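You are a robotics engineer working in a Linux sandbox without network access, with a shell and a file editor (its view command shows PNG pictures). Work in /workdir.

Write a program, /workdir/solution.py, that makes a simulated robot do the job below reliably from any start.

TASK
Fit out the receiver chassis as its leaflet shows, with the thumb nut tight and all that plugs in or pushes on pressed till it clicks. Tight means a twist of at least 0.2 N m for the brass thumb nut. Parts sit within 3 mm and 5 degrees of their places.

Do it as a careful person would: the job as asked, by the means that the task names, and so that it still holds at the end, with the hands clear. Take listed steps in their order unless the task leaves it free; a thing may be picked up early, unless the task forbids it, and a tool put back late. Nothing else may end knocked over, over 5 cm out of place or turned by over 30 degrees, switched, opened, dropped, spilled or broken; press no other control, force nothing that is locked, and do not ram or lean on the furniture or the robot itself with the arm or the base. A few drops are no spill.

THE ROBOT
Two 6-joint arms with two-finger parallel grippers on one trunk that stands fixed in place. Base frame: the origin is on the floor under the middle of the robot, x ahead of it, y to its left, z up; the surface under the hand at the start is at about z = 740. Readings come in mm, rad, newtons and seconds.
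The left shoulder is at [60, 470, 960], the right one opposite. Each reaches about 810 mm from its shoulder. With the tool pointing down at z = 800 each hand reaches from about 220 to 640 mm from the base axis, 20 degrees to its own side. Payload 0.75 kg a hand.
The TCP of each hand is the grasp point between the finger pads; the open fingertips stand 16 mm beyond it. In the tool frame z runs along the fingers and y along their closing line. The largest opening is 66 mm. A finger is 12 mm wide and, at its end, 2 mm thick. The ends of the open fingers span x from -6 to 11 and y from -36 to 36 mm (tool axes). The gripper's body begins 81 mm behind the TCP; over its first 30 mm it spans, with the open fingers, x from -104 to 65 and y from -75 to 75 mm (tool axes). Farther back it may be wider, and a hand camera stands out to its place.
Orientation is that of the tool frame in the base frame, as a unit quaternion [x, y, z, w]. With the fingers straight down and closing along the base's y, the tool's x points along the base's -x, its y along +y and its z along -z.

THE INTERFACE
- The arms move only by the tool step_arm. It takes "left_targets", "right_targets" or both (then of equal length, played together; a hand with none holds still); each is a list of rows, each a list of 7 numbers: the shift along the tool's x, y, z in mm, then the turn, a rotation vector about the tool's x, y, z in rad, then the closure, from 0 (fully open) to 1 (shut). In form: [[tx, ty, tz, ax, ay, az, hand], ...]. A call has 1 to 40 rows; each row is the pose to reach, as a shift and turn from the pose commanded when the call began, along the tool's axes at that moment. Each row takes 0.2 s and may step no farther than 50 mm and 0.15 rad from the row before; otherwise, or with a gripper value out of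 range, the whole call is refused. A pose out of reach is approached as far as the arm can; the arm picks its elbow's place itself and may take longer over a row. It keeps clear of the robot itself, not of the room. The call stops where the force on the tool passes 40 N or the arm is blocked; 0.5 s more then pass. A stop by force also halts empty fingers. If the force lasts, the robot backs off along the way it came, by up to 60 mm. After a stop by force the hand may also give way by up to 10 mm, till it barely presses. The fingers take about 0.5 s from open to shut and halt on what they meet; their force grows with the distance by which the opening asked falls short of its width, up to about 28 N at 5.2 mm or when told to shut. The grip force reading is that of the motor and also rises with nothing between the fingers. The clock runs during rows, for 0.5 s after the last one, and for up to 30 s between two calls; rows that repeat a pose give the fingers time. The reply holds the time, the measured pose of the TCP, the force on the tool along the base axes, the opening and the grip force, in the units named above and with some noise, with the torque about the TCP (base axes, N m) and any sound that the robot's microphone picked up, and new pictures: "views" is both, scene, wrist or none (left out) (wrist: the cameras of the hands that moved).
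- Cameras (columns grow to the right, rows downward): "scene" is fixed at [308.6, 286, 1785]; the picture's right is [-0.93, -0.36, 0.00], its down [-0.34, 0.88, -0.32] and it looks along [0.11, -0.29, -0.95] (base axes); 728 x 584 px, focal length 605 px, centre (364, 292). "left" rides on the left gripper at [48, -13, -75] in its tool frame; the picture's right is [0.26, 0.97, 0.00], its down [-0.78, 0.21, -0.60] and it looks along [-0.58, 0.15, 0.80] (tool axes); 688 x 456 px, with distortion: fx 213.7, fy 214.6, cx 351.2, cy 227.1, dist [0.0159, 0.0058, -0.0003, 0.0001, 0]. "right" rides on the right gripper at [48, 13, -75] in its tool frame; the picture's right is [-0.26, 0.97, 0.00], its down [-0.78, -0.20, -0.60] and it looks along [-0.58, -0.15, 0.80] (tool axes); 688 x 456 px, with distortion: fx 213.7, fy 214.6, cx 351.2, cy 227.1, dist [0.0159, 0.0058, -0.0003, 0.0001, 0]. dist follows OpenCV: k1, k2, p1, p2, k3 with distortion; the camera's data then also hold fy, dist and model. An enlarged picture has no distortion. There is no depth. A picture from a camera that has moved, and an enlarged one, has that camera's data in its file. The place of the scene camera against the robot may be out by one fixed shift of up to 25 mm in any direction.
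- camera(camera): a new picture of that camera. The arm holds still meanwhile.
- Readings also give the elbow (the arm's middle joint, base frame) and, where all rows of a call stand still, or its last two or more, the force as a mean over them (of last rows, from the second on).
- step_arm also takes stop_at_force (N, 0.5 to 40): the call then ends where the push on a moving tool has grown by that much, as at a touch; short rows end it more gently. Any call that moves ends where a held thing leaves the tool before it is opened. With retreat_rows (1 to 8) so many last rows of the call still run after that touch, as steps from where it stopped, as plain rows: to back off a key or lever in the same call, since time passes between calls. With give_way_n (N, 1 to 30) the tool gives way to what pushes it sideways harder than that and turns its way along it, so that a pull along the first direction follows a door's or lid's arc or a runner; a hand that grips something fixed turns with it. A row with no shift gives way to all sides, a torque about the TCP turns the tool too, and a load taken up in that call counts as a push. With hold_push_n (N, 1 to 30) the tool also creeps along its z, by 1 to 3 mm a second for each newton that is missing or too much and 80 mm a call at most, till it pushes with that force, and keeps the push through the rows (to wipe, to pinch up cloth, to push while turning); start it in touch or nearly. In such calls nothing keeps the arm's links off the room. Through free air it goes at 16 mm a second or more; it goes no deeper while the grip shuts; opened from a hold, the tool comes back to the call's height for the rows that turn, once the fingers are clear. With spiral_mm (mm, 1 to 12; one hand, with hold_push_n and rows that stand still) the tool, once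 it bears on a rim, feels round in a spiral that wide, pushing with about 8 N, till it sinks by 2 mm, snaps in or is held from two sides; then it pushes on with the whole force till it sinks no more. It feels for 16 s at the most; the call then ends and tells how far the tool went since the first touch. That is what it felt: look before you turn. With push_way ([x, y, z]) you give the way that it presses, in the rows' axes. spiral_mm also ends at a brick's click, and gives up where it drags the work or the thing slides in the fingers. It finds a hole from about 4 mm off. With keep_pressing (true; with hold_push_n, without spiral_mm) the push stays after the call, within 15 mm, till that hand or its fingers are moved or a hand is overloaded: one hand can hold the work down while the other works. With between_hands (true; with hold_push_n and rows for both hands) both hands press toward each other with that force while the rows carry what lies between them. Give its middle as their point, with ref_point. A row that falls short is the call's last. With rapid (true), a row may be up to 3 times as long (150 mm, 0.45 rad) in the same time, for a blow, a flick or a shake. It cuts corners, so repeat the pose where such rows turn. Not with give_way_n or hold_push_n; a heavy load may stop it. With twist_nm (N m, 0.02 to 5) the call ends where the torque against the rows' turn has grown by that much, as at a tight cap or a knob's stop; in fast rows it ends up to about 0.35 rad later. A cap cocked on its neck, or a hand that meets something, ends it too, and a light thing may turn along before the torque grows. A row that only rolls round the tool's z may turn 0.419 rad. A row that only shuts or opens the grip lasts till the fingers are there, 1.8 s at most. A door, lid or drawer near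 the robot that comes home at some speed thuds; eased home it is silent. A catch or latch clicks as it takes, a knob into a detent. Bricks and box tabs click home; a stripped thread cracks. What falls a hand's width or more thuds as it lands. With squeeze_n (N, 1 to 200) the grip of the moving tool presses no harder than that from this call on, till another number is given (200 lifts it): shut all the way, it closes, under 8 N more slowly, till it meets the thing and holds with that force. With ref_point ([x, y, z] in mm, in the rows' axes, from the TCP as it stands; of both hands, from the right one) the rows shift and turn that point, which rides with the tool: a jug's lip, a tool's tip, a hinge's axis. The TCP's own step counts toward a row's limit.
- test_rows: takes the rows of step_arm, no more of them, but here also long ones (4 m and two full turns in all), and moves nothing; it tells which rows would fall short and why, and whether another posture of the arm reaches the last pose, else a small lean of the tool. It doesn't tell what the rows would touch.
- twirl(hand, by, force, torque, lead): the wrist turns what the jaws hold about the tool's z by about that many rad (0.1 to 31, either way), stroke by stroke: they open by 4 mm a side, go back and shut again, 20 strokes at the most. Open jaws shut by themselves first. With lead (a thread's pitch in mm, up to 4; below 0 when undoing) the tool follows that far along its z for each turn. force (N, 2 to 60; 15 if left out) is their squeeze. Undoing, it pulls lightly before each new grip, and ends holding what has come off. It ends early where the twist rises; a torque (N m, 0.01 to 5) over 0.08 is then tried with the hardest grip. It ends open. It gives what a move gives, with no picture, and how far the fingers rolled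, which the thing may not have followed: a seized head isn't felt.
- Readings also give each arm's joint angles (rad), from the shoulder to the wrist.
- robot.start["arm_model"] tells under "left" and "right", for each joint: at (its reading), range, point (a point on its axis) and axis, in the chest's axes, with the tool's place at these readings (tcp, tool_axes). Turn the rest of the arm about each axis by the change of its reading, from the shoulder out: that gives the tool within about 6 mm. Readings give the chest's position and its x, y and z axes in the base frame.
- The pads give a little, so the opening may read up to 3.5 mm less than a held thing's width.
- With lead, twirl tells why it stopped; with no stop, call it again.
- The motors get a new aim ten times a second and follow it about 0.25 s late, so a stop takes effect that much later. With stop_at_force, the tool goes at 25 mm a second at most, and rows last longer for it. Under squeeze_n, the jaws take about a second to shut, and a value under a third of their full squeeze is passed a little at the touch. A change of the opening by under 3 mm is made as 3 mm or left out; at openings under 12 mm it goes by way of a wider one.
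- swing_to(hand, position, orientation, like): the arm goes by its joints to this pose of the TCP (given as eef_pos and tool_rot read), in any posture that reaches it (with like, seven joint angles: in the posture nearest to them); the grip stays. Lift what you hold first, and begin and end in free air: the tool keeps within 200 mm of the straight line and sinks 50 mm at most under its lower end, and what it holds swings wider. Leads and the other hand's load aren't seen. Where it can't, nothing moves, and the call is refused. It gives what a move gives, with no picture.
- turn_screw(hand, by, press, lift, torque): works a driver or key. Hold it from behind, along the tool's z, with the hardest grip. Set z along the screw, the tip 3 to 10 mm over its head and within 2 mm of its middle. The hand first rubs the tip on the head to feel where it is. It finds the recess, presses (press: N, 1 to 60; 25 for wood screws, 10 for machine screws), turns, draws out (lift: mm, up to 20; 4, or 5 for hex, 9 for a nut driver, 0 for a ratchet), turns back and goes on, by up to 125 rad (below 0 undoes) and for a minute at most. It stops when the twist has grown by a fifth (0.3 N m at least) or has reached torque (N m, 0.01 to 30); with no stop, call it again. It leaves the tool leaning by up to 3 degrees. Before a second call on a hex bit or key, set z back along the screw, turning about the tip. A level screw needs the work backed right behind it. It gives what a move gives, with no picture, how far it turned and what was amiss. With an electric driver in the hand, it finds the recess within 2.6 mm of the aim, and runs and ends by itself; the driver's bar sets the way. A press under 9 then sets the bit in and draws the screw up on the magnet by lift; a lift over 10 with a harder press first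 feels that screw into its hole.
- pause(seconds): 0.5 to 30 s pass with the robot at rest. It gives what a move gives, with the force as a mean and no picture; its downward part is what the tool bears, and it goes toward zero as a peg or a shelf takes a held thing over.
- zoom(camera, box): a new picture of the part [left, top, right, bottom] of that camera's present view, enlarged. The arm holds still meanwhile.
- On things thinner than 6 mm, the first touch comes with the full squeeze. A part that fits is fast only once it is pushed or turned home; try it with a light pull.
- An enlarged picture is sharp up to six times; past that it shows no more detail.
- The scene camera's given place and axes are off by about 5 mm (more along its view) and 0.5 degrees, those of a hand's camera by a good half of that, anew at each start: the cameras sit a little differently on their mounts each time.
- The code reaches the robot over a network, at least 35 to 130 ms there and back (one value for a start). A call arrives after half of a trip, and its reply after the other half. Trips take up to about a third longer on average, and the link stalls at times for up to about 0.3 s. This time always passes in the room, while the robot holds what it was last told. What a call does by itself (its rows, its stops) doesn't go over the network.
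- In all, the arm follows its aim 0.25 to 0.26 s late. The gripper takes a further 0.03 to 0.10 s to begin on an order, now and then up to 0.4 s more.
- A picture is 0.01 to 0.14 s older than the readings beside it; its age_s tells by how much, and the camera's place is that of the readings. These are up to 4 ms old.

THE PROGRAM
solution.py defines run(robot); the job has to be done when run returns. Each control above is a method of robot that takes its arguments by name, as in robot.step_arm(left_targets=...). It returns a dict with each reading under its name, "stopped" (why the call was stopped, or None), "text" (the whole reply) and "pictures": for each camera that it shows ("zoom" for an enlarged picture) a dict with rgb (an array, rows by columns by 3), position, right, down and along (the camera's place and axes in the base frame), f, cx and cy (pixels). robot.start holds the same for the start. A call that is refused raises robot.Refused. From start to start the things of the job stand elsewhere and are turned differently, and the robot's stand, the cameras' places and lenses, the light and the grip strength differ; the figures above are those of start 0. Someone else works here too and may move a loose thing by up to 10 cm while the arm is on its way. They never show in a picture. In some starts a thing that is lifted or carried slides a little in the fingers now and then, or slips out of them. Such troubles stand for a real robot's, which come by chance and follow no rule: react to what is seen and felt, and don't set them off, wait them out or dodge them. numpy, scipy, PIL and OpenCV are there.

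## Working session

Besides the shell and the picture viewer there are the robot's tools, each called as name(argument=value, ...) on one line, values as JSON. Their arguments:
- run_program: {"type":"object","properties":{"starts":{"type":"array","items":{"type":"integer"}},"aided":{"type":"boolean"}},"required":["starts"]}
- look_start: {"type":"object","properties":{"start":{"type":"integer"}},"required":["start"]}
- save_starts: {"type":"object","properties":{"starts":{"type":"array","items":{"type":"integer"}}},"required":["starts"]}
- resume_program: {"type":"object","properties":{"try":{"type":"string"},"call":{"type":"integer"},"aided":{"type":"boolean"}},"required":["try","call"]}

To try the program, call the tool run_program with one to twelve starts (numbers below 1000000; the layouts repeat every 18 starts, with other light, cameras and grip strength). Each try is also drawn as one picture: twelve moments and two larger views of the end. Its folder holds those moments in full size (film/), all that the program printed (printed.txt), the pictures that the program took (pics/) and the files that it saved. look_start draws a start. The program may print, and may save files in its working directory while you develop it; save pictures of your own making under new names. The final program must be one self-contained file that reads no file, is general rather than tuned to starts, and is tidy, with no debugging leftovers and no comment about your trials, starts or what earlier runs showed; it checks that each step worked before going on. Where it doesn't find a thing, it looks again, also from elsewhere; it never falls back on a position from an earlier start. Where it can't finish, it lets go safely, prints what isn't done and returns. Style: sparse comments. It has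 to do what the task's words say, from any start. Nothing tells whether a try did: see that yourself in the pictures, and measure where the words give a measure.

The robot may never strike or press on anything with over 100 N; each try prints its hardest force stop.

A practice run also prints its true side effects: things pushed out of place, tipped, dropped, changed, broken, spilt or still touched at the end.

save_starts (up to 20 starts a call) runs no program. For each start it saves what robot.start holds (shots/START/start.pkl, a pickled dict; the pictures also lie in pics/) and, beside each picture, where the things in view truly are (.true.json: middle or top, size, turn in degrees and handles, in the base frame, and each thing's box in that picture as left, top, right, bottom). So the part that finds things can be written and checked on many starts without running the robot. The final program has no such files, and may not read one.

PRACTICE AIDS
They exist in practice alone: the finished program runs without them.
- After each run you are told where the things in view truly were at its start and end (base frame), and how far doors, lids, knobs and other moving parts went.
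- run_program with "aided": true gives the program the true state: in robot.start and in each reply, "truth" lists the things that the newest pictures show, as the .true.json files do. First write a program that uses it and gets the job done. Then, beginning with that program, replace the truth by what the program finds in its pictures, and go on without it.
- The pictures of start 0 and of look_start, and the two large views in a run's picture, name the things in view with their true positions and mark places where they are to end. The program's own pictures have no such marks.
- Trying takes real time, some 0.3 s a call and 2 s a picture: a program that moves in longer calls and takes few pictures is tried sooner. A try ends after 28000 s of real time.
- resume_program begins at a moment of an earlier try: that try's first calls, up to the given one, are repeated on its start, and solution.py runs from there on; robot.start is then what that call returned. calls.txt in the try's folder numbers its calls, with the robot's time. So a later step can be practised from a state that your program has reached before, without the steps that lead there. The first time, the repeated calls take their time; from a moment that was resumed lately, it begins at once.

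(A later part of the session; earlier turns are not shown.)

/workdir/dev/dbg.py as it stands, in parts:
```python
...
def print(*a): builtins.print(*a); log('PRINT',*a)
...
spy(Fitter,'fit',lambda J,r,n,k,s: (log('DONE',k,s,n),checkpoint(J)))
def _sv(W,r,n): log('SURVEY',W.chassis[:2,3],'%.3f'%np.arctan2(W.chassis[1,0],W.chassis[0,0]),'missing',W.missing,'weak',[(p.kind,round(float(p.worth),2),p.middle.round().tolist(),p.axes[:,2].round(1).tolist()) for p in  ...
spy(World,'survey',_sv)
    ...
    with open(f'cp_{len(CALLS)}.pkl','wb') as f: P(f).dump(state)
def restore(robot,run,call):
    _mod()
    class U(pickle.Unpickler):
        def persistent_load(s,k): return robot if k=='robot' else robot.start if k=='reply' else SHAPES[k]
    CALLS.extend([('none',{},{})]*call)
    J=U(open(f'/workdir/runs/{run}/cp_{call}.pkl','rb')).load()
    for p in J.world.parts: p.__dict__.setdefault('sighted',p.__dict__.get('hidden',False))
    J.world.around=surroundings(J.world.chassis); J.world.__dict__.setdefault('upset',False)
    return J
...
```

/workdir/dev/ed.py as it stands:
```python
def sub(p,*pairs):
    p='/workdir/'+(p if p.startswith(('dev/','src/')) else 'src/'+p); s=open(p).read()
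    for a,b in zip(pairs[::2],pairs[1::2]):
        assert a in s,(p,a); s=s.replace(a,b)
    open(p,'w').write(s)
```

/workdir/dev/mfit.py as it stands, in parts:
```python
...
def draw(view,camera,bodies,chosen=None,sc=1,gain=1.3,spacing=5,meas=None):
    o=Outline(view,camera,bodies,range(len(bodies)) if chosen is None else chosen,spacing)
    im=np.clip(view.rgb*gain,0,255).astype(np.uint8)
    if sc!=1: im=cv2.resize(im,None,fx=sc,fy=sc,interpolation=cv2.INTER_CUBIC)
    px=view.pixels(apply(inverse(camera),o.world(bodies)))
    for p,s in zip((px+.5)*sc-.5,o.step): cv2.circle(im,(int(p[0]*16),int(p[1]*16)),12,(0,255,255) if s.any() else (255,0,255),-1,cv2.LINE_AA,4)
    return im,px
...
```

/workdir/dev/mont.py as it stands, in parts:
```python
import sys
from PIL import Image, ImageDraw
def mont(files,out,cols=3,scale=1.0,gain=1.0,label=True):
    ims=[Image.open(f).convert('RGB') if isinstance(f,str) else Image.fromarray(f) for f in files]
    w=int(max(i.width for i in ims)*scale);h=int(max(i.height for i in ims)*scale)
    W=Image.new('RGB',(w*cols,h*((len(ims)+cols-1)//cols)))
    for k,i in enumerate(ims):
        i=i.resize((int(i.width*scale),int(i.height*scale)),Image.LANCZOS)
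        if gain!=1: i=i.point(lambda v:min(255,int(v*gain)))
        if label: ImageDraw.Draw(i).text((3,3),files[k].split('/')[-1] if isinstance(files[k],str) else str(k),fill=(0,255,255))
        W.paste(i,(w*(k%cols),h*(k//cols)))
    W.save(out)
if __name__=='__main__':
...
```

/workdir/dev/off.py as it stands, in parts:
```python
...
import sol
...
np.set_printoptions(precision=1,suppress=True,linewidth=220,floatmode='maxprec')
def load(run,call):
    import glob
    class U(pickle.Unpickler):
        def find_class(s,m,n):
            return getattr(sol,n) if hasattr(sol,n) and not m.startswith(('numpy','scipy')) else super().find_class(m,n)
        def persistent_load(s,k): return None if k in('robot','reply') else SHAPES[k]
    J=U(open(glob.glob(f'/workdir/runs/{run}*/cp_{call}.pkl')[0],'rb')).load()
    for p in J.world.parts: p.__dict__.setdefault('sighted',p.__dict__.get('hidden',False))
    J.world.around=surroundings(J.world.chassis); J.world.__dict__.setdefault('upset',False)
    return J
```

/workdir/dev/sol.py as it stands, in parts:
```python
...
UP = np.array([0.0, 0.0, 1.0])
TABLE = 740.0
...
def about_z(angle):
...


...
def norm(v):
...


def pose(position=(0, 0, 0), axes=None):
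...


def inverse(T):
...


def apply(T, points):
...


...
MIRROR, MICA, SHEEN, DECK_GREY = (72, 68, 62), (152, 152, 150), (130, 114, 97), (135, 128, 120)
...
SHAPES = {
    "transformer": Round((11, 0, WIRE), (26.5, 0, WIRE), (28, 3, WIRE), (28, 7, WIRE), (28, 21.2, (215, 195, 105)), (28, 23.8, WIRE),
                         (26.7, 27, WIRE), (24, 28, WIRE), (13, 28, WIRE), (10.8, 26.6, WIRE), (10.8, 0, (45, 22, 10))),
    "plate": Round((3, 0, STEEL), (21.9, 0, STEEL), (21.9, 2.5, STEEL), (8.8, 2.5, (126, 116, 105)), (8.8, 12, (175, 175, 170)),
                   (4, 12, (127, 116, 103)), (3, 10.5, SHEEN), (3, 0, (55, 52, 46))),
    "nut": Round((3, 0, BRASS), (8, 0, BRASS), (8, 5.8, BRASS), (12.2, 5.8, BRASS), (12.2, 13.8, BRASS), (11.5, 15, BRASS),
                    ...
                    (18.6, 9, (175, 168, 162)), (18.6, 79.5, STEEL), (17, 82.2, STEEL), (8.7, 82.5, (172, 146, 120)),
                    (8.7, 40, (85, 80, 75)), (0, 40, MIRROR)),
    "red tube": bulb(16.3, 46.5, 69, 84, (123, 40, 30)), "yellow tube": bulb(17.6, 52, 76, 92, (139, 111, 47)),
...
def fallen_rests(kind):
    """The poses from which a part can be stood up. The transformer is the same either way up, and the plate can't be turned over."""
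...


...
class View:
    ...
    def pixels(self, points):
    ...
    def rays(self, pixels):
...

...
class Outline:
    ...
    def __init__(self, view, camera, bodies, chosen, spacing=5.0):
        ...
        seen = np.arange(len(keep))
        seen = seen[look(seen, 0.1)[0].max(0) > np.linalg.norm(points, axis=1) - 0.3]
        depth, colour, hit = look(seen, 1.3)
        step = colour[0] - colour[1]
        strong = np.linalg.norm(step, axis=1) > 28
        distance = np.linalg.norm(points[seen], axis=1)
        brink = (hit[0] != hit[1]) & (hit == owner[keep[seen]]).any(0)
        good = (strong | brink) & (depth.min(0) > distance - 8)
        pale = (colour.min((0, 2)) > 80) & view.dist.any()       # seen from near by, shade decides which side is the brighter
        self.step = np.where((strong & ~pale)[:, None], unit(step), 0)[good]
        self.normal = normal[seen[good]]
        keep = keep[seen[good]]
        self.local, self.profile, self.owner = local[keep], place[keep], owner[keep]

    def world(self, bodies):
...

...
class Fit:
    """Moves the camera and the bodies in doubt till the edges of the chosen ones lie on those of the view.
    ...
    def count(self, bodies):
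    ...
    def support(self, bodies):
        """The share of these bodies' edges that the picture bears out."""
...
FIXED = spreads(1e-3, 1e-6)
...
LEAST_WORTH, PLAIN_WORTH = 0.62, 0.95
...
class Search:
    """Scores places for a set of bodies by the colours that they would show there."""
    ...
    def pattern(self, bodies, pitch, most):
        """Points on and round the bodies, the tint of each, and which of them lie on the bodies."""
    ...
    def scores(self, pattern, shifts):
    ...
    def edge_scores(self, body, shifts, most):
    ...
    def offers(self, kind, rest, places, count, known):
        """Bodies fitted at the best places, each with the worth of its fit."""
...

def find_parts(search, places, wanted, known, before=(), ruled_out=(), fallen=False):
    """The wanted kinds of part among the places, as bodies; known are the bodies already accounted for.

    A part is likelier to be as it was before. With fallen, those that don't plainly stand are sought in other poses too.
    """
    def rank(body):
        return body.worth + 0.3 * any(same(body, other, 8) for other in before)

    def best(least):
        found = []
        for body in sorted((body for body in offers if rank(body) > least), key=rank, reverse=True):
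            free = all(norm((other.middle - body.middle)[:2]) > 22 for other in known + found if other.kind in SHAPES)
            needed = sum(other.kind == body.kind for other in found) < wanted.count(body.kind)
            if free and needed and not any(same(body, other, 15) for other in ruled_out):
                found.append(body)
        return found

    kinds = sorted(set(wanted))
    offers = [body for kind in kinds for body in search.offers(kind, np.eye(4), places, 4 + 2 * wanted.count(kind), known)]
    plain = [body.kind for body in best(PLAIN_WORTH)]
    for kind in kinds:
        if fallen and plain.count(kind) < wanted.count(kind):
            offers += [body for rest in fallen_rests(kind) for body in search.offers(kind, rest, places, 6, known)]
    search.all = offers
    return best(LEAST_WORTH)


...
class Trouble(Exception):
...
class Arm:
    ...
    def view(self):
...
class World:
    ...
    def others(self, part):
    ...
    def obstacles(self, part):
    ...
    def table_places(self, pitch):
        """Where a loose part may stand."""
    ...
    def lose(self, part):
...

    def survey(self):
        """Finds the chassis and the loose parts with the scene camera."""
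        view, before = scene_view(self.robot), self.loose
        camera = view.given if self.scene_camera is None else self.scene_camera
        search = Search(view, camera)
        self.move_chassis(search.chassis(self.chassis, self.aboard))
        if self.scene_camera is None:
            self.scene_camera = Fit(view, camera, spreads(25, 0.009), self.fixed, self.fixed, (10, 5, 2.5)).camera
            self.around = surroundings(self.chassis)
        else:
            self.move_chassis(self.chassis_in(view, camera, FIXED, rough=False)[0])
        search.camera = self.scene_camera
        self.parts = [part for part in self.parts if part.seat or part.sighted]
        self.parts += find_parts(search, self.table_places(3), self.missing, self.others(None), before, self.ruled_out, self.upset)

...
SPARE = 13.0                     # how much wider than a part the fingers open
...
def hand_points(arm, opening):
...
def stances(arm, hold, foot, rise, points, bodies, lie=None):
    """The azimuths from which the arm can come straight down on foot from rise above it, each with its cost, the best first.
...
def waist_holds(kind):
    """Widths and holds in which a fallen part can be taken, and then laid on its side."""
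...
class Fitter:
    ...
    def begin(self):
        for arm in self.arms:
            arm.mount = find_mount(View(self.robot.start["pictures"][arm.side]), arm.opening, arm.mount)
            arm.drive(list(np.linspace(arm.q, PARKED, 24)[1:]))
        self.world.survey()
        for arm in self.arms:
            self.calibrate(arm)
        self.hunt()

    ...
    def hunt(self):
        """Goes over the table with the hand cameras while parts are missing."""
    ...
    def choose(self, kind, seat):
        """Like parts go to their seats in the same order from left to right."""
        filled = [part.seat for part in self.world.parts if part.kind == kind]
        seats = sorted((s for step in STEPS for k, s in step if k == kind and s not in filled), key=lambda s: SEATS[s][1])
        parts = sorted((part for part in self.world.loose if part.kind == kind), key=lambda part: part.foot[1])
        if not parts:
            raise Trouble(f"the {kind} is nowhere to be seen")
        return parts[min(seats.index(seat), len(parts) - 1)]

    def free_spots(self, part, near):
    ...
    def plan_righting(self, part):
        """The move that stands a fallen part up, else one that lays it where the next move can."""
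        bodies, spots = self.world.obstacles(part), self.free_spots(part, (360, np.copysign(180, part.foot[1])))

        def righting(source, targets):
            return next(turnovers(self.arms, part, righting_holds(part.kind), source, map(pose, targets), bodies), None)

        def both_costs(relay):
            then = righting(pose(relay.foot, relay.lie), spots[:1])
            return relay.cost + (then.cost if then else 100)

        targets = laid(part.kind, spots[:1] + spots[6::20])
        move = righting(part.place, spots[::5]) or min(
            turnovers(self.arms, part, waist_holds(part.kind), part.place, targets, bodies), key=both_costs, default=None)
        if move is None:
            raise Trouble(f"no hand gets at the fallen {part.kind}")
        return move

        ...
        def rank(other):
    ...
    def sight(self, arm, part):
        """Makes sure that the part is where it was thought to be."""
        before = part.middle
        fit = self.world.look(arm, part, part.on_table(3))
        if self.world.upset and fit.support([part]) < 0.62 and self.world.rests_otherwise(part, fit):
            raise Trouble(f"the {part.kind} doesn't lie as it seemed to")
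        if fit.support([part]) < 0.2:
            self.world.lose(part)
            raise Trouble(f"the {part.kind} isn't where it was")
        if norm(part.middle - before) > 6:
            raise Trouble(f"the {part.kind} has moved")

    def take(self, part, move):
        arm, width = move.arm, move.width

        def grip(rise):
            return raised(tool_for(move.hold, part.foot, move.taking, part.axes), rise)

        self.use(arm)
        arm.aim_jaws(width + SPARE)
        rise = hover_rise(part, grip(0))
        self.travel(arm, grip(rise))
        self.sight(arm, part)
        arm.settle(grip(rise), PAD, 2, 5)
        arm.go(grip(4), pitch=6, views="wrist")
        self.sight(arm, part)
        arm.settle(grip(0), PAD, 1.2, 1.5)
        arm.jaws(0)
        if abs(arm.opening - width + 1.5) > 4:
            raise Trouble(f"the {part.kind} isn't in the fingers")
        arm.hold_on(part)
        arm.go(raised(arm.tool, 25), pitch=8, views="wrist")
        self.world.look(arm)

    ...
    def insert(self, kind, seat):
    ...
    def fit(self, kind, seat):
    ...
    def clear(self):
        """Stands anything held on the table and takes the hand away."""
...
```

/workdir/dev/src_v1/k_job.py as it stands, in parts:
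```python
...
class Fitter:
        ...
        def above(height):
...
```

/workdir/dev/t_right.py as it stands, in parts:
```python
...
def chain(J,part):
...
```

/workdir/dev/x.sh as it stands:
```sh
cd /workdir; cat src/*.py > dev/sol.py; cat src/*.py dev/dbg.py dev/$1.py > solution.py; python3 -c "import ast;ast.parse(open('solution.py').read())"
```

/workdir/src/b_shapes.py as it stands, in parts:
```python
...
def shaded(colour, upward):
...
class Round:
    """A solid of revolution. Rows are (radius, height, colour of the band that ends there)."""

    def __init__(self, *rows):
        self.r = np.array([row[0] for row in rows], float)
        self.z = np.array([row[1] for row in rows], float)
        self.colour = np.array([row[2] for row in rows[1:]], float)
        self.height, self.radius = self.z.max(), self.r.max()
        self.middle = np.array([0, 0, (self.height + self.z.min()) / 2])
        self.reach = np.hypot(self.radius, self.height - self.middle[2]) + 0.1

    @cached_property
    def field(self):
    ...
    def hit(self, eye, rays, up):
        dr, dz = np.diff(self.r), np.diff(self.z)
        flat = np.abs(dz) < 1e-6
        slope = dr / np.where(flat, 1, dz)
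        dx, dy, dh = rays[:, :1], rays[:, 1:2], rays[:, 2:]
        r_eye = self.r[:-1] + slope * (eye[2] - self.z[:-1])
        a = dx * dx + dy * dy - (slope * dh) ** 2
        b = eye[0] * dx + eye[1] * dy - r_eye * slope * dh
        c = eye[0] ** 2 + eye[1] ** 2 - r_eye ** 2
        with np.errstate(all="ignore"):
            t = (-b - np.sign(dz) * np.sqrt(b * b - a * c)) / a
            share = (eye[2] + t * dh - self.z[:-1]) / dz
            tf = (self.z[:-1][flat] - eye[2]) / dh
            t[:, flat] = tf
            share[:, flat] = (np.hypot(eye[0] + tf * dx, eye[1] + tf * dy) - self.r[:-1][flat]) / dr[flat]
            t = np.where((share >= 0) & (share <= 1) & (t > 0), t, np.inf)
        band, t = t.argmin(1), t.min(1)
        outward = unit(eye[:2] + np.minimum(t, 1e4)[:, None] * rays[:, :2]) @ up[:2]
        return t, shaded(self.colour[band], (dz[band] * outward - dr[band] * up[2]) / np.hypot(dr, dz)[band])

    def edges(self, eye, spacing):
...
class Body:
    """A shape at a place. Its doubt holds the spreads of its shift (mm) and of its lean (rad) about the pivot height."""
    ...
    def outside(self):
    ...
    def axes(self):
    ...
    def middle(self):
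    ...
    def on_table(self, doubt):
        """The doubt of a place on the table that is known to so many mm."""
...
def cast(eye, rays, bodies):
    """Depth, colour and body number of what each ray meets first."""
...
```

View /workdir/pics/m.png

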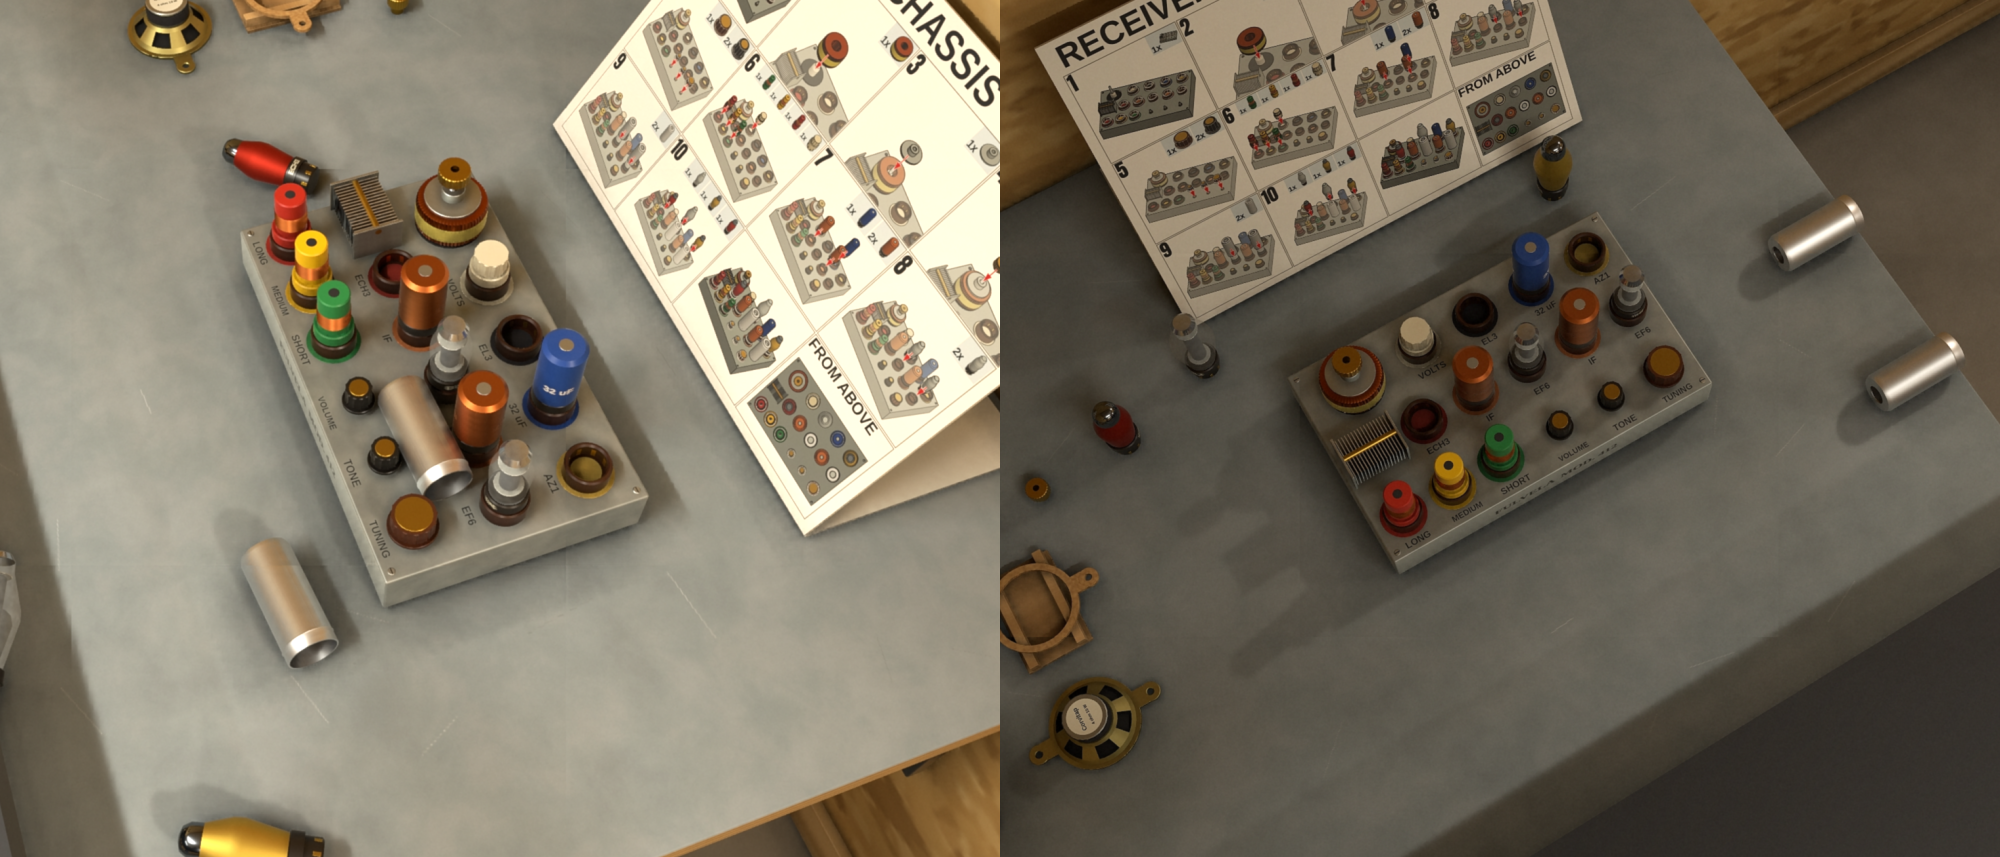

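```bash
cd /workdir; python3 - <<'E'
import sys; sys.path.insert(0,'dev')
from ed import sub
sub('b_shapes.py','''    """A solid of revolution. Rows are (radius, height, colour of the band that ends there)."""

    def __init__(self, *rows):
''','''    """A solid of revolution. Rows are (radius, height, colour of the band that ends there); gloss brightens a side that faces up."""

    def __init__(self, *rows, gloss=0.0):
        self.gloss = gloss
''','''        return t, shaded(self.colour[band], (dz[band] * outward - dr[band] * up[2]) / np.hypot(dr, dz)[band])
''','''        colour = self.colour[band] * (1 + self.gloss * np.outer(np.maximum(outward, 0) ** 2 * (dz[band] > 1), (1, 0.8, 0.6)))
        return t, shaded(colour, (dz[band] * outward - dr[band] * up[2]) / np.hypot(dr, dz)[band])
''')
sub('c_models.py','(8.7, 40, (85, 80, 75)), (0, 40, MIRROR)),','(8.7, 40, (85, 80, 75)), (0, 40, MIRROR), gloss=0.5),')
sub('e_find.py','''def find_parts(''','''def apart(body, other):
    """How near two parts' axes come, seen from above."""
    a, b = (apply(part.place, np.outer(np.linspace(0.15, 0.85, 5) * part.outside.height, UP))[:, :2] for part in (body, other))
    return np.linalg.norm(a[:, None] - b, axis=2).min()


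def find_parts(''','all(norm((other.middle - body.middle)[:2]) > 22 for other','all(apart(body, other) > 22 for other')
E
cat src/*.py > dev/sol.py; cat > dev/t_sv.py <<'E'
# offers of one kind in stored surveys: t_sv.py kind gloss run:call...
from vs import *
from off import load
np.set_printoptions(precision=1,suppress=True,linewidth=200)
kind=sys.argv[1]
for a in sys.argv[3:]:
    run,call=a.replace('_','_start').split(':'); v=view(run,int(call))
    cp=max(n for n in (int(f.split('_')[-1][:-4]) for f in glob.glob(f'/workdir/runs/{run}/cp_*')) if n<=int(call)+20); w=load(run,cp).world
    S=Search(v,w.scene_camera)
    for g in map(float,sys.argv[2].split(',')):
        SHAPES[kind].gloss=g
        O=[o for rest in [np.eye(4)]+fallen_rests(kind) for o in S.offers(kind,rest,w.table_places(3),6,w.aboard)]
        print(a,g,' | '.join('%.2f(%.2f %.2f) %s %s'%(o.worth,*o.why,o.middle[:2].round().astype(int),o.axes[:,2]) for o in sorted(O,key=lambda o:-o.worth)[:6]).replace('  ',' '),flush=True)
E
grep -h SURVEY runs/035_start3/log.txt | cut -c1-8 | tr '\n' ' '; cd dev; export OMP_NUM_THREADS=1; (python3 t_sv.py screen 0,.3,.6 035_1:980 035_2:1230 035_1:1109 > /tmp/a1 2>&1 & python3 t_sv.py screen 0,.3,.6  035_4:1190 035_4:1508 035_2:1712 > /tmp/a2 2>&1; wait); cat /tmp/a1 /tmp/a2
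```

```text
[12] SUR [47] SUR [99] SUR [137] SU [271] SU [494] SU [679] SU [741] SU [948] SU [1080] S [1093] S [1103] S [1113] S [1123] S [1133] S [1143] S [1253] S Traceback (most recent call last):
  File "/workdir/dev/t_sv.py", line 12, in <module>
    O=[o for rest in [np.eye(4)]+fallen_rests(kind) for o in S.offers(kind,rest,w.table_places(3),6,w.aboard)]
                                                             ~~~~~~~~^^^^^^^^^^^^^^^^^^^^^^^^^^^^^^^^^^^^^^^^
  File "/workdir/dev/sol.py", line 705, in offers
    fit = Fit(self.view, self.camera, FIXED, known + [body], [body], (5, 2.5), None, {body: body.on_table(3)})
  File "/workdir/dev/sol.py", line 531, in __init__
    outline = Outline(view, self.camera, self.bodies, chosen)
  File "/workdir/dev/sol.py", line 455, in __init__
    seen = seen[look(seen, 0.1)[0].max(0) > np.linalg.norm(points, axis=1) - 0.3]
                ~~~~^^^^^^^^^^^
  File "/workdir/dev/sol.py", line 452, in look
    return [v.reshape(2, len(index), *v.shape[1:]) for v in cast(eye, unit(both) @ camera[:3, :3].T, bodies)]
                                                            ~~~~^^^^^^^^^^^^^^^^^^^^^^^^^^^^^^^^^^^^^^^^^^^^
  File "/workdir/dev/sol.py", line 235, in cast
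    t, c = body.shape.hit((eye - body.foot) @ body.axes, rays[near] @ body.axes, body.axes[2])
           ~~~~~~~~~~~~~~^^^^^^^^^^^^^^^^^^^^^^^^^^^^^^^^^^^^^^^^^^^^^^^^^^^^^^^^^^^^^^^^^^^^^
  File "/workdir/dev/sol.py", line 132, in hit
    colour = self.colour[band] * (1 + self.gloss * np.outer(np.maximum(outward, 0) ** 2 * (dz[band] > 1), (1, 0.8, 0.6)))
                                      ^^^^^^^^^^
AttributeError: 'Round' object has no attribute 'gloss'
035_4:1190 0.0 0.40(0.07 0.63) [473 223] [ 0.1 1. -0. ] | 0.37(0.02 0.66) [605 223] [ 0. 1. -0.] | 0.32(0.03 0.56) [498 222] [ 0.2 1. -0. ] | 0.32(0.07 0.50) [512 222] [ 0.1 1. -0. ] | 0.31(0.04 0.53) [591 222] [ 0.1 1. -0. ] | 0.29(0.17 0.28) [658 330] [ 0. -0. -1.]
035_4:1190 0.3 0.38(0.33 0.17) [ 690 -363] [-1. 0. -0.] | 0.32(0.20 0.29) [ 658 -363] [ 1. -0. -0.] | 0.31(0.26 0.18) [ 517 -306] [ 0.1 1. -0. ] | 0.31(0.27 0.12) [ 357 -303] [ 0.1 1. -0. ] | 0.29(0.17 0.28) [658 330] [ 0. -0. -1.] | 0.27(0.12 0.25) [ 688 -124] [-0. 0. 1.]
035_4:1190 0.6 0.33(0.29 0.09) [ 690 -363] [-1. 0. -0.] | 0.33(0.29 0.12) [ 357 -303] [ 0.1 1. -0. ] | 0.32(0.28 0.16) [ 516 -306] [ 0.1 1. -0. ] | 0.32(0.28 -0.04) [ 720 -115] [ 0.7 0.7 -0. ] | 0.29(0.17 0.28) [658 330] [ 0. -0. -1.] | 0.27(0.23 0.12) [ 514 -305] [-0.1 -1. -0. ]
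035_4:1508 0.0 0.50(0.41 -0.14) [352  5] [0. 0. 1.] | 0.39(0.05 0.65) [605 222] [ 0. 1. -0.] | 0.37(0.04 0.63) [475 222] [ 0.1 1. -0. ] | 0.32(0.04 0.55) [494 224] [ 0.1 1. -0. ] | 0.31(0.05 0.52) [515 222] [ 0.1 1. -0. ] | 0.28(0.13 0.26) [ 689 -124] [-0. 0. 1.]
035_4:1508 0.3 0.50(0.41 -0.14) [352  5] [0. 0. 1.] | 0.33(0.29 0.09) [ 359 -302] [ 0. 1. -0.] | 0.33(0.29 0.13) [ 720 -115] [ 0.7 0.7 -0. ] | 0.31(0.19 0.29) [ 657 -363] [ 1. -0. -0.] | 0.31(0.23 0.22) [ 660 -363] [-1. 0. -0.] | 0.28(0.13 0.26) [ 689 -124] [-0. 0. 1.]
035_4:1508 0.6 0.50(0.41 -0.14) [352  5] [0. 0. 1.] | 0.33(0.29 0.09) [ 690 -363] [-1. 0. -0.] | 0.33(0.29 0.13) [ 358 -302] [ 0.1 1. -0. ] | 0.33(0.29 -0.03) [ 720 -115] [ 0.7 0.7 -0. ] | 0.30(0.26 0.08) [ 690 -363] [ 1. -0. -0.] | 0.28(0.13 0.26) [ 689 -124] [-0. 0. 1.]
Traceback (most recent call last):
  File "/workdir/dev/t_sv.py", line 12, in <module>
    O=[o for rest in [np.eye(4)]+fallen_rests(kind) for o in S.offers(kind,rest,w.table_places(3),6,w.aboard)]
                                                             ~~~~~~~~^^^^^^^^^^^^^^^^^^^^^^^^^^^^^^^^^^^^^^^^
  File "/workdir/dev/sol.py", line 705, in offers
    fit = Fit(self.view, self.camera, FIXED, known + [body], [body], (5, 2.5), None, {body: body.on_table(3)})
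  File "/workdir/dev/sol.py", line 531, in __init__
    outline = Outline(view, self.camera, self.bodies, chosen)
  File "/workdir/dev/sol.py", line 455, in __init__
    seen = seen[look(seen, 0.1)[0].max(0) > np.linalg.norm(points, axis=1) - 0.3]
                ~~~~^^^^^^^^^^^
  File "/workdir/dev/sol.py", line 452, in look
    return [v.reshape(2, len(index), *v.shape[1:]) for v in cast(eye, unit(both) @ camera[:3, :3].T, bodies)]
                                                            ~~~~^^^^^^^^^^^^^^^^^^^^^^^^^^^^^^^^^^^^^^^^^^^^
  File "/workdir/dev/sol.py", line 235, in cast
    t, c = body.shape.hit((eye - body.foot) @ body.axes, rays[near] @ body.axes, body.axes[2])
           ~~~~~~~~~~~~~~^^^^^^^^^^^^^^^^^^^^^^^^^^^^^^^^^^^^^^^^^^^^^^^^^^^^^^^^^^^^^^^^^^^^^
  File "/workdir/dev/sol.py", line 132, in hit
    colour = self.colour[band] * (1 + self.gloss * np.outer(np.maximum(outward, 0) ** 2 * (dz[band] > 1), (1, 0.8, 0.6)))
                                      ^^^^^^^^^^
AttributeError: 'Round' object has no attribute 'gloss'
```

```bash
cd /workdir; python3 - <<'E'
import sys; sys.path.insert(0,'dev')
from ed import sub
sub('dev/off.py',"def load(run,call):","Round.gloss=0\ndef load(run,call):")
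sub('dev/dbg.py',"def restore(robot,run,call):\n","def restore(robot,run,call):\n    Round.gloss=0\n")
E
cat > dev/t_sv2.py <<'E'
from vs import *
from off import load
from mont import mont
np.set_printoptions(precision=2,suppress=True,linewidth=200)
ims=[];ims2=[];ims3=[]
SHAPES['screen'].gloss=.4
for a,xy,ax in (('035_4:1190',(514,-296),(0,1)),('035_4:1190',(367,-294),(-.5,.9)),('035_1:980',(520,-210),(-1,-.1)),('035_1:980',(539,-273),(.7,-.7)),('035_2:1230',(481,-243),(-1,0)),('035_3:1080',(353,2),(-1,0))):
    run,call=a.replace('_','_start').split(':'); v=view(run,int(call))
    cp=max(n for n in (int(f.split('_')[-1][:-4]) for f in glob.glob(f'/workdir/runs/{run}/cp_*')) if n<=int(call)+20); w=load(run,cp).world; cam=w.scene_camera
    S=Search(v,cam)
    b=Body('screen',SHAPES['screen'],pose((*xy,TABLE),about_z(np.arctan2(ax[1],ax[0])))@fallen_rests('screen')[0])
    f=Fit(v,cam,FIXED,[b],[b],(10,5,2.5),None,{b:b.on_table(3)}); b.place=f.places[b]
    print(a,b.middle,b.axes[:,2],'sup %.2f/%d'%(f.support([b]),f.count([b])),'col',S.scores(S.pattern([b],1.5,20),np.zeros((1,3))),'edge',S.edge_scores(b,np.zeros((1,3)),50))
    x,y=v.pixels(apply(inverse(cam),b.middle)).astype(int); h=90
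    ims.append(cv2.resize(np.clip(v.rgb[y-h:y+h,x-h:x+h]*1.3,0,255).astype(np.uint8),None,fx=1.8,fy=1.8)); ims2.append(cv2.resize(draw(v,cam,[b])[0][y-h:y+h,x-h:x+h],None,fx=1.8,fy=1.8))
    px=np.stack(np.meshgrid(np.arange(x-h,x+h),np.arange(y-h,y+h)),-1).reshape(-1,2).astype(float)
    ims3.append(cv2.resize(np.clip(cast(cam[:3,3],v.rays(px)@cam[:3,:3].T,[b])[1],0,255).reshape(2*h,2*h,3).astype(np.uint8),None,fx=1.8,fy=1.8))
mont(ims+ims2+ims3,'/workdir/pics/m.png',6,1,1,False)
E
cd dev; python3 t_sv2.py
```

```text
035_4:1190 [ 518.87 -296.34  759.28] [ 0.02  1.   -0.02] sup 0.26/159 col [0.02] edge [0.4]
035_4:1190 [ 365.53 -295.1   759.31] [-0.48  0.88 -0.02] sup 0.16/160 col [-0.21] edge [0.25]
035_1:980 [ 520.92 -209.7   759.23] [-1.   -0.08 -0.02] sup 0.46/156 col [0.26] edge [0.71]
035_1:980 [ 538.75 -271.92  759.31] [ 0.69 -0.72 -0.02] sup 0.19/182 col [-0.14] edge [0.27]
035_2:1230 [ 482.03 -243.02  759.35] [-1.   -0.01 -0.02] sup 0.17/197 col [0.27] edge [0.19]
035_3:1080 [353.81   2.19 759.34] [-1.    0.   -0.02] sup 0.58/143 col [0.15] edge [0.75]
```

View /workdir/pics/m.png

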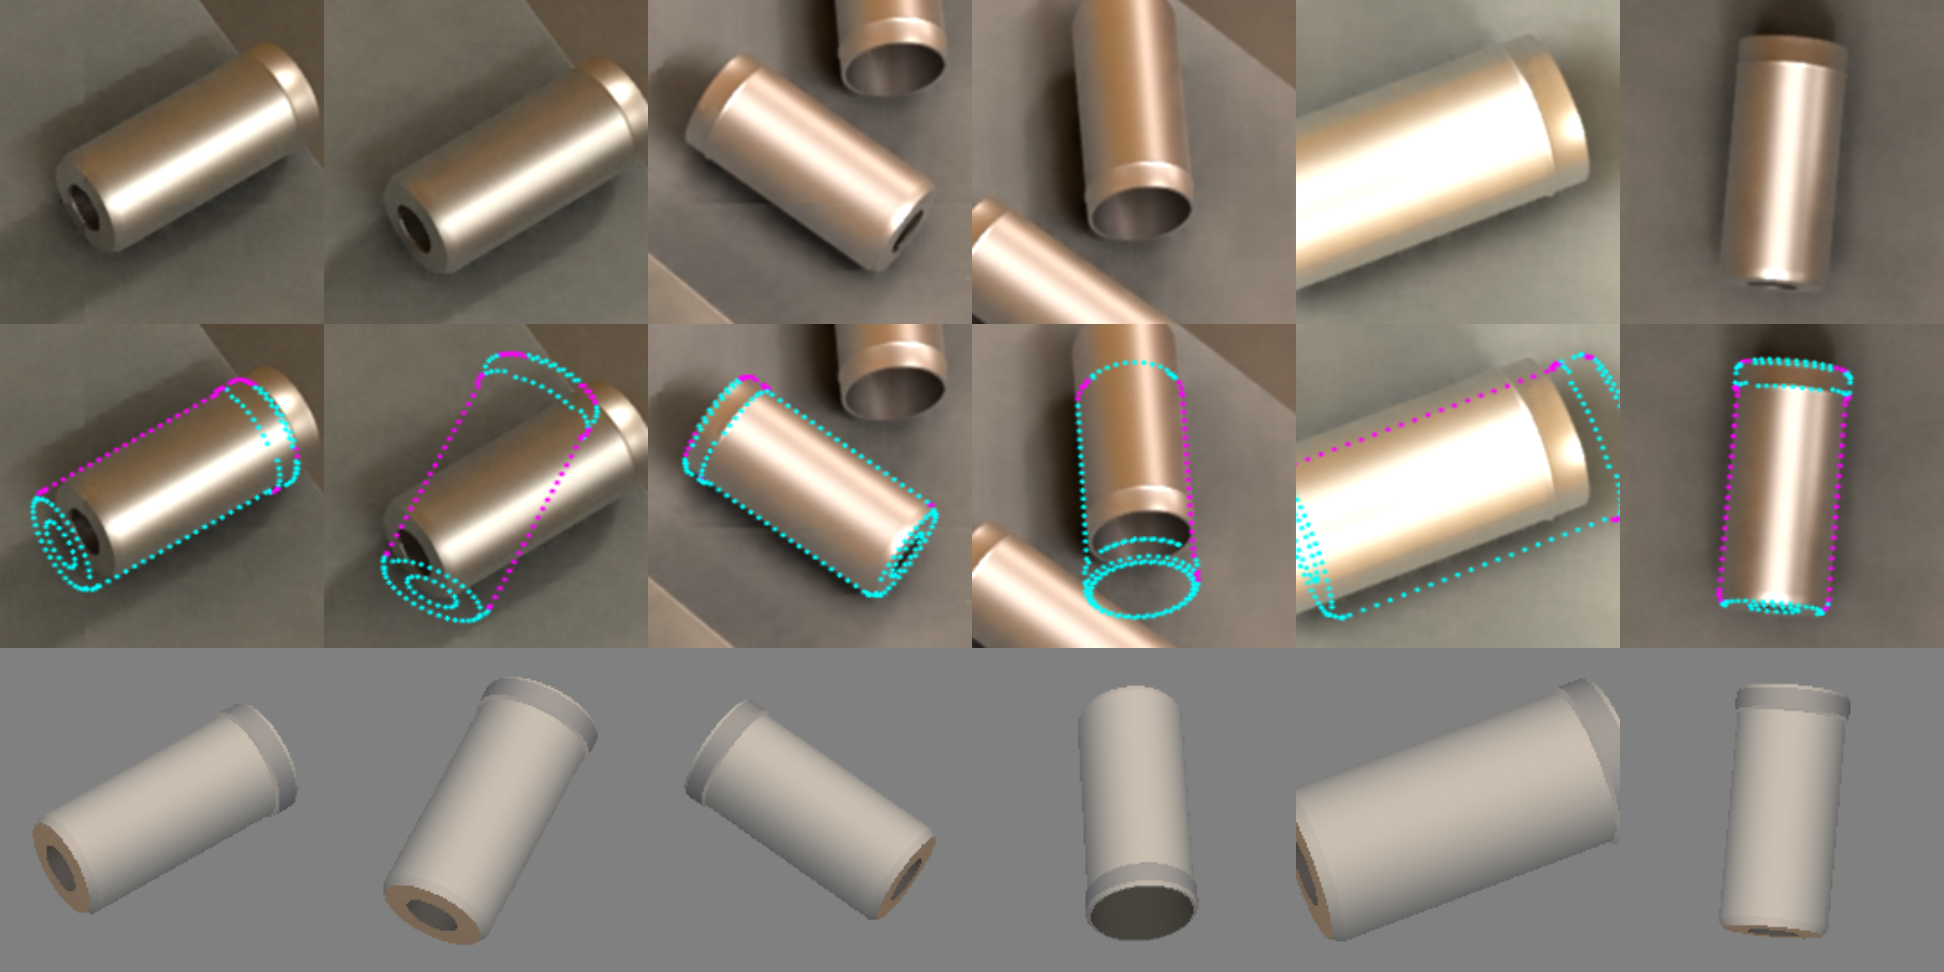

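```bash
cd /workdir; python3 - <<'E'
import sys; sys.path.insert(0,'dev')
from ed import sub
sub('d_fit.py','''        pale = (colour.min((0, 2)) > 80) & view.dist.any()       # seen from near by, shade decides which side is the brighter
''','''        # From near by, or on a fallen part, shade and sheen decide which side of a pale edge is the brighter.
        fallen = np.array([body.fallen for body in bodies])[owner[keep[seen]]]
        pale = (colour.min((0, 2)) > 80) & ((distance < 450) | fallen)
''')
E
cat src/*.py > dev/sol.py; cd dev; export OMP_NUM_THREADS=1; (python3 t_sv.py screen .3,.6 035_1:980 035_2:1230 035_1:1109 035_3:1080 > /tmp/a1 2>&1 & python3 t_sv.py screen .3,.6  035_4:1190 035_4:1508 035_2:1712 > /tmp/a2 2>&1; wait); cat /tmp/a1 /tmp/a2; python3 - <<'E'
import glob,json
print(sorted(round(json.load(open(glob.glob(f'/workdir/shots/{n}/pics/*scene.json')[0]))['position'][2]) for n in range(18)))
E
```

```text
035_1:980 0.3 0.81(0.59 0.45) [ 554 -287] [ 0.7 -0.7 -0. ] | 0.76(0.71 0.17) [ 521 -210] [-1. -0.1 -0. ] | 0.67(0.56 0.27) [ 553 -286] [-0.7 0.7 0. ] | 0.40(0.26 0.32) [ 656 -357] [ 1. -0. -0.] | 0.35(0.23 0.27) [ 540 -289] [-0.7 -0.7 -0. ] | 0.34(0.23 0.28) [ 621 -157] [ 0. 0. -1.]
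035_1:980 0.6 0.79(0.71 0.22) [ 521 -210] [-1. -0.1 -0. ] | 0.74(0.59 0.34) [ 554 -287] [ 0.7 -0.7 -0. ] | 0.62(0.54 0.22) [ 553 -286] [-0.7 0.7 0. ] | 0.34(0.23 0.28) [ 621 -157] [ 0. 0. -1.] | 0.33(0.29 0.15) [ 523 -207] [ 1. -0. -0.] | 0.31(0.19 0.29) [700 298] [ 0. 0. -1.]
035_2:1230 0.3 0.66(0.47 0.40) [503 260] [-0. -0. -1.] | 0.43(0.31 0.28) [531 355] [ 0.3 1. -0. ] | 0.39(0.18 0.34) [440 374] [0. 0. 1.] | 0.38(0.23 0.24) [502 257] [0. 0. 1.] | 0.36(0.19 0.37) [681 189] [-0. 0. -1.] | 0.35(0.20 0.34) [536 303] [ 0. 0. -1.]
035_2:1230 0.6 0.73(0.63 0.25) [ 468 -238] [-1. -0. -0.] | 0.66(0.47 0.40) [503 260] [-0. -0. -1.] | 0.58(0.43 0.33) [824 268] [-0.8 -0.6 -0. ] | 0.46(0.32 0.32) [815 255] [-0.7 -0.7 -0. ] | 0.42(0.34 0.22) [832 250] [-1. 0. -0.] | 0.39(0.18 0.34) [440 374] [0. 0. 1.]
Traceback (most recent call last):
  File "/workdir/dev/t_sv.py", line 7, in <module>
    run,call=a.replace('_','_start').split(':'); v=view(run,int(call))
                                                   ~~~~^^^^^^^^^^^^^^^
  File "/workdir/dev/vs.py", line 11, in view
    def view(run,call): return sol.scene_view(R('/workdir/runs/'+run,index(run,call)))
                                                                     ~~~~~^^^^^^^^^^
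  File "/workdir/dev/vs.py", line 10, in index
    def index(run,call): return [int(l[1:l.index(']')]) for l in open(f'/workdir/runs/{run}/log.txt') if 'SURVEY' in l].index(call)
                                ~~~~~~~~~~~~~~~~~~~~~~~~~~~~~~~~~~~~~~~~~~~~~~~~~~~~~~~~~~~~~~~~~~~~~~~~~~~~~~~~~~~~~~~~~~~~~^^^^^^
ValueError: 1109 is not in list
035_4:1190 0.3 0.53(0.47 0.18) [ 518 -306] [ 0. 1. -0.] | 0.46(0.42 0.12) [ 357 -304] [ 0.1 1. -0. ] | 0.41(0.36 0.17) [ 689 -363] [-1. 0. -0.] | 0.40(0.28 0.28) [658 330] [-0. -0. -1.] | 0.34(0.21 0.29) [ 657 -363] [ 1. -0. -0.] | 0.32(0.20 0.28) [ 665 -106] [ 0. 0. -1.]
035_4:1190 0.6 0.73(0.69 0.16) [ 519 -306] [ 0. 1. -0.] | 0.53(0.49 0.12) [ 358 -304] [ 0. 1. -0.] | 0.40(0.28 0.28) [658 330] [-0. -0. -1.] | 0.39(0.35 0.09) [ 690 -363] [-1. 0. -0.] | 0.38(0.34 -0.04) [ 719 -114] [ 0.7 0.8 -0. ] | 0.32(0.20 0.28) [ 665 -106] [ 0. 0. -1.]
035_4:1508 0.3 0.53(0.49 0.09) [ 360 -303] [ 0. 1. -0.] | 0.50(0.41 -0.14) [352  5] [0. 0. 1.] | 0.37(0.26 0.27) [658 329] [-0. -0. -1.] | 0.37(0.33 0.13) [ 720 -114] [ 0.7 0.8 -0. ] | 0.34(0.22 0.29) [ 657 -363] [ 1. -0. -0.] | 0.30(0.22 0.22) [ 660 -363] [-1. 0. -0.]
035_4:1508 0.6 0.70(0.66 0.13) [ 360 -302] [ 0. 1. -0.] | 0.50(0.41 -0.14) [352  5] [0. 0. 1.] | 0.39(0.35 0.09) [ 690 -363] [-1. 0. -0.] | 0.37(0.33 -0.03) [ 720 -114] [ 0.7 0.8 -0. ] | 0.37(0.26 0.27) [658 329] [-0. -0. -1.] | 0.34(0.30 0.08) [ 690 -363] [ 1. -0. -0.]
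035_2:1712 0.3 0.38(0.18 0.34) [441 374] [0. 0. 1.] | 0.36(0.18 0.38) [680 189] [-0. 0. -1.] | 0.34(0.19 0.34) [537 304] [-0. -0. -1.] | 0.33(0.22 0.19) [557 371] [-0. -0. 1.] | 0.29(0.17 0.20) [575 406] [ 0. -0. 1.] | 0.29(0.18 0.26) [556 360] [-0. 0. -1.]
035_2:1712 0.6 0.57(0.43 0.33) [824 268] [-0.8 -0.6 -0. ] | 0.46(0.32 0.31) [815 255] [-0.7 -0.7 -0. ] | 0.43(0.35 0.21) [832 250] [-1. 0. -0.] | 0.38(0.18 0.34) [441 374] [0. 0. 1.] | 0.36(0.18 0.38) [680 189] [-0. 0. -1.] | 0.34(0.19 0.34) [537 304] [-0. -0. -1.]
[1355, 1412, 1635, 1704, 1742, 1769, 1771, 1785, 1790, 1793, 1795, 1840, 1886, 1894, 2096, 2118, 2142, 2242]
```

```bash
cd /workdir; python3 - <<'E'
import sys; sys.path.insert(0,'dev')
from ed import sub
sub('c_models.py','gloss=0.5','gloss=0.6')
sub('d_fit.py','distance < 450','distance < 400')
sub('e_find.py','[body], (5, 2.5), None, {body: body.on_table(3)})','[body], (8, 5, 2.5)[not body.fallen:], None, {body: body.on_table(3)})',
'def find_parts(search, places, wanted, known, before=(), ruled_out=(), fallen=False):','def find_parts(search, places, wanted, known, before=(), ruled_out=(), fallen=False, least=LEAST_WORTH):',
'''    def best(least):
        found = []
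        for body in sorted((body for body in offers if rank(body) > least)''','''    def best(bar):
        found = []
        for body in sorted((body for body in offers if rank(body) > bar)''','return best(LEAST_WORTH)','return best(least)')
sub('i_world.py','def survey(self):','def survey(self, least=LEAST_WORTH):',
'''        self.parts += find_parts(search, self.table_places(3), self.missing, self.others(None), before, self.ruled_out, self.upset)''',
'''        self.parts += find_parts(search, self.table_places(3), self.missing, self.others(None), before, self.ruled_out, self.upset, least)''')
sub('k_job.py','''        if not parts:
            raise Trouble(f"the {kind} is nowhere''','''        if not parts:
            self.world.ruled_out.clear()
            raise Trouble(f"the {kind} is nowhere''',
'''        if move is None:
            raise Trouble(f"no hand gets at the fallen''','''        if move is None:
            self.world.lose(part)
            raise Trouble(f"no hand gets at the fallen''',
'if fit.support([part]) < 0.2:\n            self.world.lose','if fit.support([part]) < (0.3 if part.fallen else 0.2):\n            self.world.lose',
'''> 4:
            raise Trouble(f"the {part.kind} isn't in the fingers")''','''> 4:
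            self.world.lose(part)
            raise Trouble(f"the {part.kind} isn't in the fingers")''',
'''                    self.world.survey()
                    self.hunt()
                return''','''                    self.world.survey(LEAST_WORTH - 0.04 * max(attempt - 2, 0))
                    self.hunt()
                return''')
sub('dev/dbg.py','def _sv(W,r,n):','def _sv(W,r,n,*a):')
E
cat src/*.py > dev/sol.py; ls runs/035_start3/cp_* | tr '\n' ' '; cat > /tmp/p1.py <<'E'
import sys; sys.path.insert(0,'/workdir/dev')
from t_right import *
J=load('035_start3',1080); w=J.world
for p in w.loose: print(p.kind,p.middle,p.axes[:,2])
part=[p for p in w.loose if p.axes[2,2]<-.9][0]; bodies=w.obstacles(part)
for arm,(width,hold) in product(J.arms,waist_holds('screen')):
    s=stances(arm,hold,part.foot,35,hand_points(arm,width+SPARE),bodies,part.axes)
    if s: print(arm.side,width,hold[:3,2].round(2),hold[:3,3],[(round(c),round(np.degrees(a))) for c,a in s[:4]])
spots=J.free_spots(part,(360,-180)); print(len(spots),spots[:1]+spots[6::20])
print(chain(J,part))
E
python3 /tmp/p1.py
```

```text
runs/035_start3/cp_1029.pkl runs/035_start3/cp_1081.pkl runs/035_start3/cp_1199.pkl runs/035_start3/cp_122.pkl runs/035_start3/cp_1256.pkl runs/035_start3/cp_1301.pkl runs/035_start3/cp_1343.pkl runs/035_start3/cp_137.pkl runs/035_start3/cp_1379.pkl runs/035_start3/cp_219.pkl runs/035_start3/cp_23.pkl runs/035_start3/cp_271.pkl runs/035_start3/cp_305.pkl runs/035_start3/cp_362.pkl runs/035_start3/cp_408.pkl runs/035_start3/cp_47.pkl runs/035_start3/cp_505.pkl runs/035_start3/cp_526.pkl runs/035_start3/cp_553.pkl runs/035_start3/cp_591.pkl runs/035_start3/cp_609.pkl runs/035_start3/cp_679.pkl runs/035_start3/cp_801.pkl runs/035_start3/cp_837.pkl runs/035_start3/cp_86.pkl runs/035_start3/cp_906.pkl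 runs/035_start3/cp_948.pkl runs/035_start3/cp_988.pkl runs/035_start3/cp_99.pkl Traceback (most recent call last):
  File "/tmp/p1.py", line 3, in <module>
    J=load('035_start3',1080); w=J.world
  File "/workdir/dev/off.py", line 15, in load
    J=U(open(glob.glob(f'/workdir/runs/{run}*/cp_{call}.pkl')[0],'rb')).load()
             ~~~~~~~~~~~~~~~~~~~~~~~~~~~~~~~~~~~~~~~~~~~~~~~~^^^
IndexError: list index out of range
```

```bash
cd /workdir; sed -i 's/1080/1081/' /tmp/p1.py; python3 /tmp/p1.py
```

```text
yellow tube [ 655.7 -199.3  786. ] [-0.  0.  1.]
red tube [676.5 290.2 782. ] [-0.  0.  1.]
tall tube [716.1 221.4 792. ] [-0.  0.  1.]
screen [783.2 235.  759.2] [ 1.   0.2 -0. ]
screen [361.1   2.5 759.4] [-1. -0. -0.]Traceback (most recent call last):
  File "/tmp/p1.py", line 5, in <module>
    part=[p for p in w.loose if p.axes[2,2]<-.9][0]; bodies=w.obstacles(part)
         ~~~~~~~~~~~~~~~~~~~~~~~~~~~~~~~~~~~~~~~^^^
IndexError: list index out of range
```

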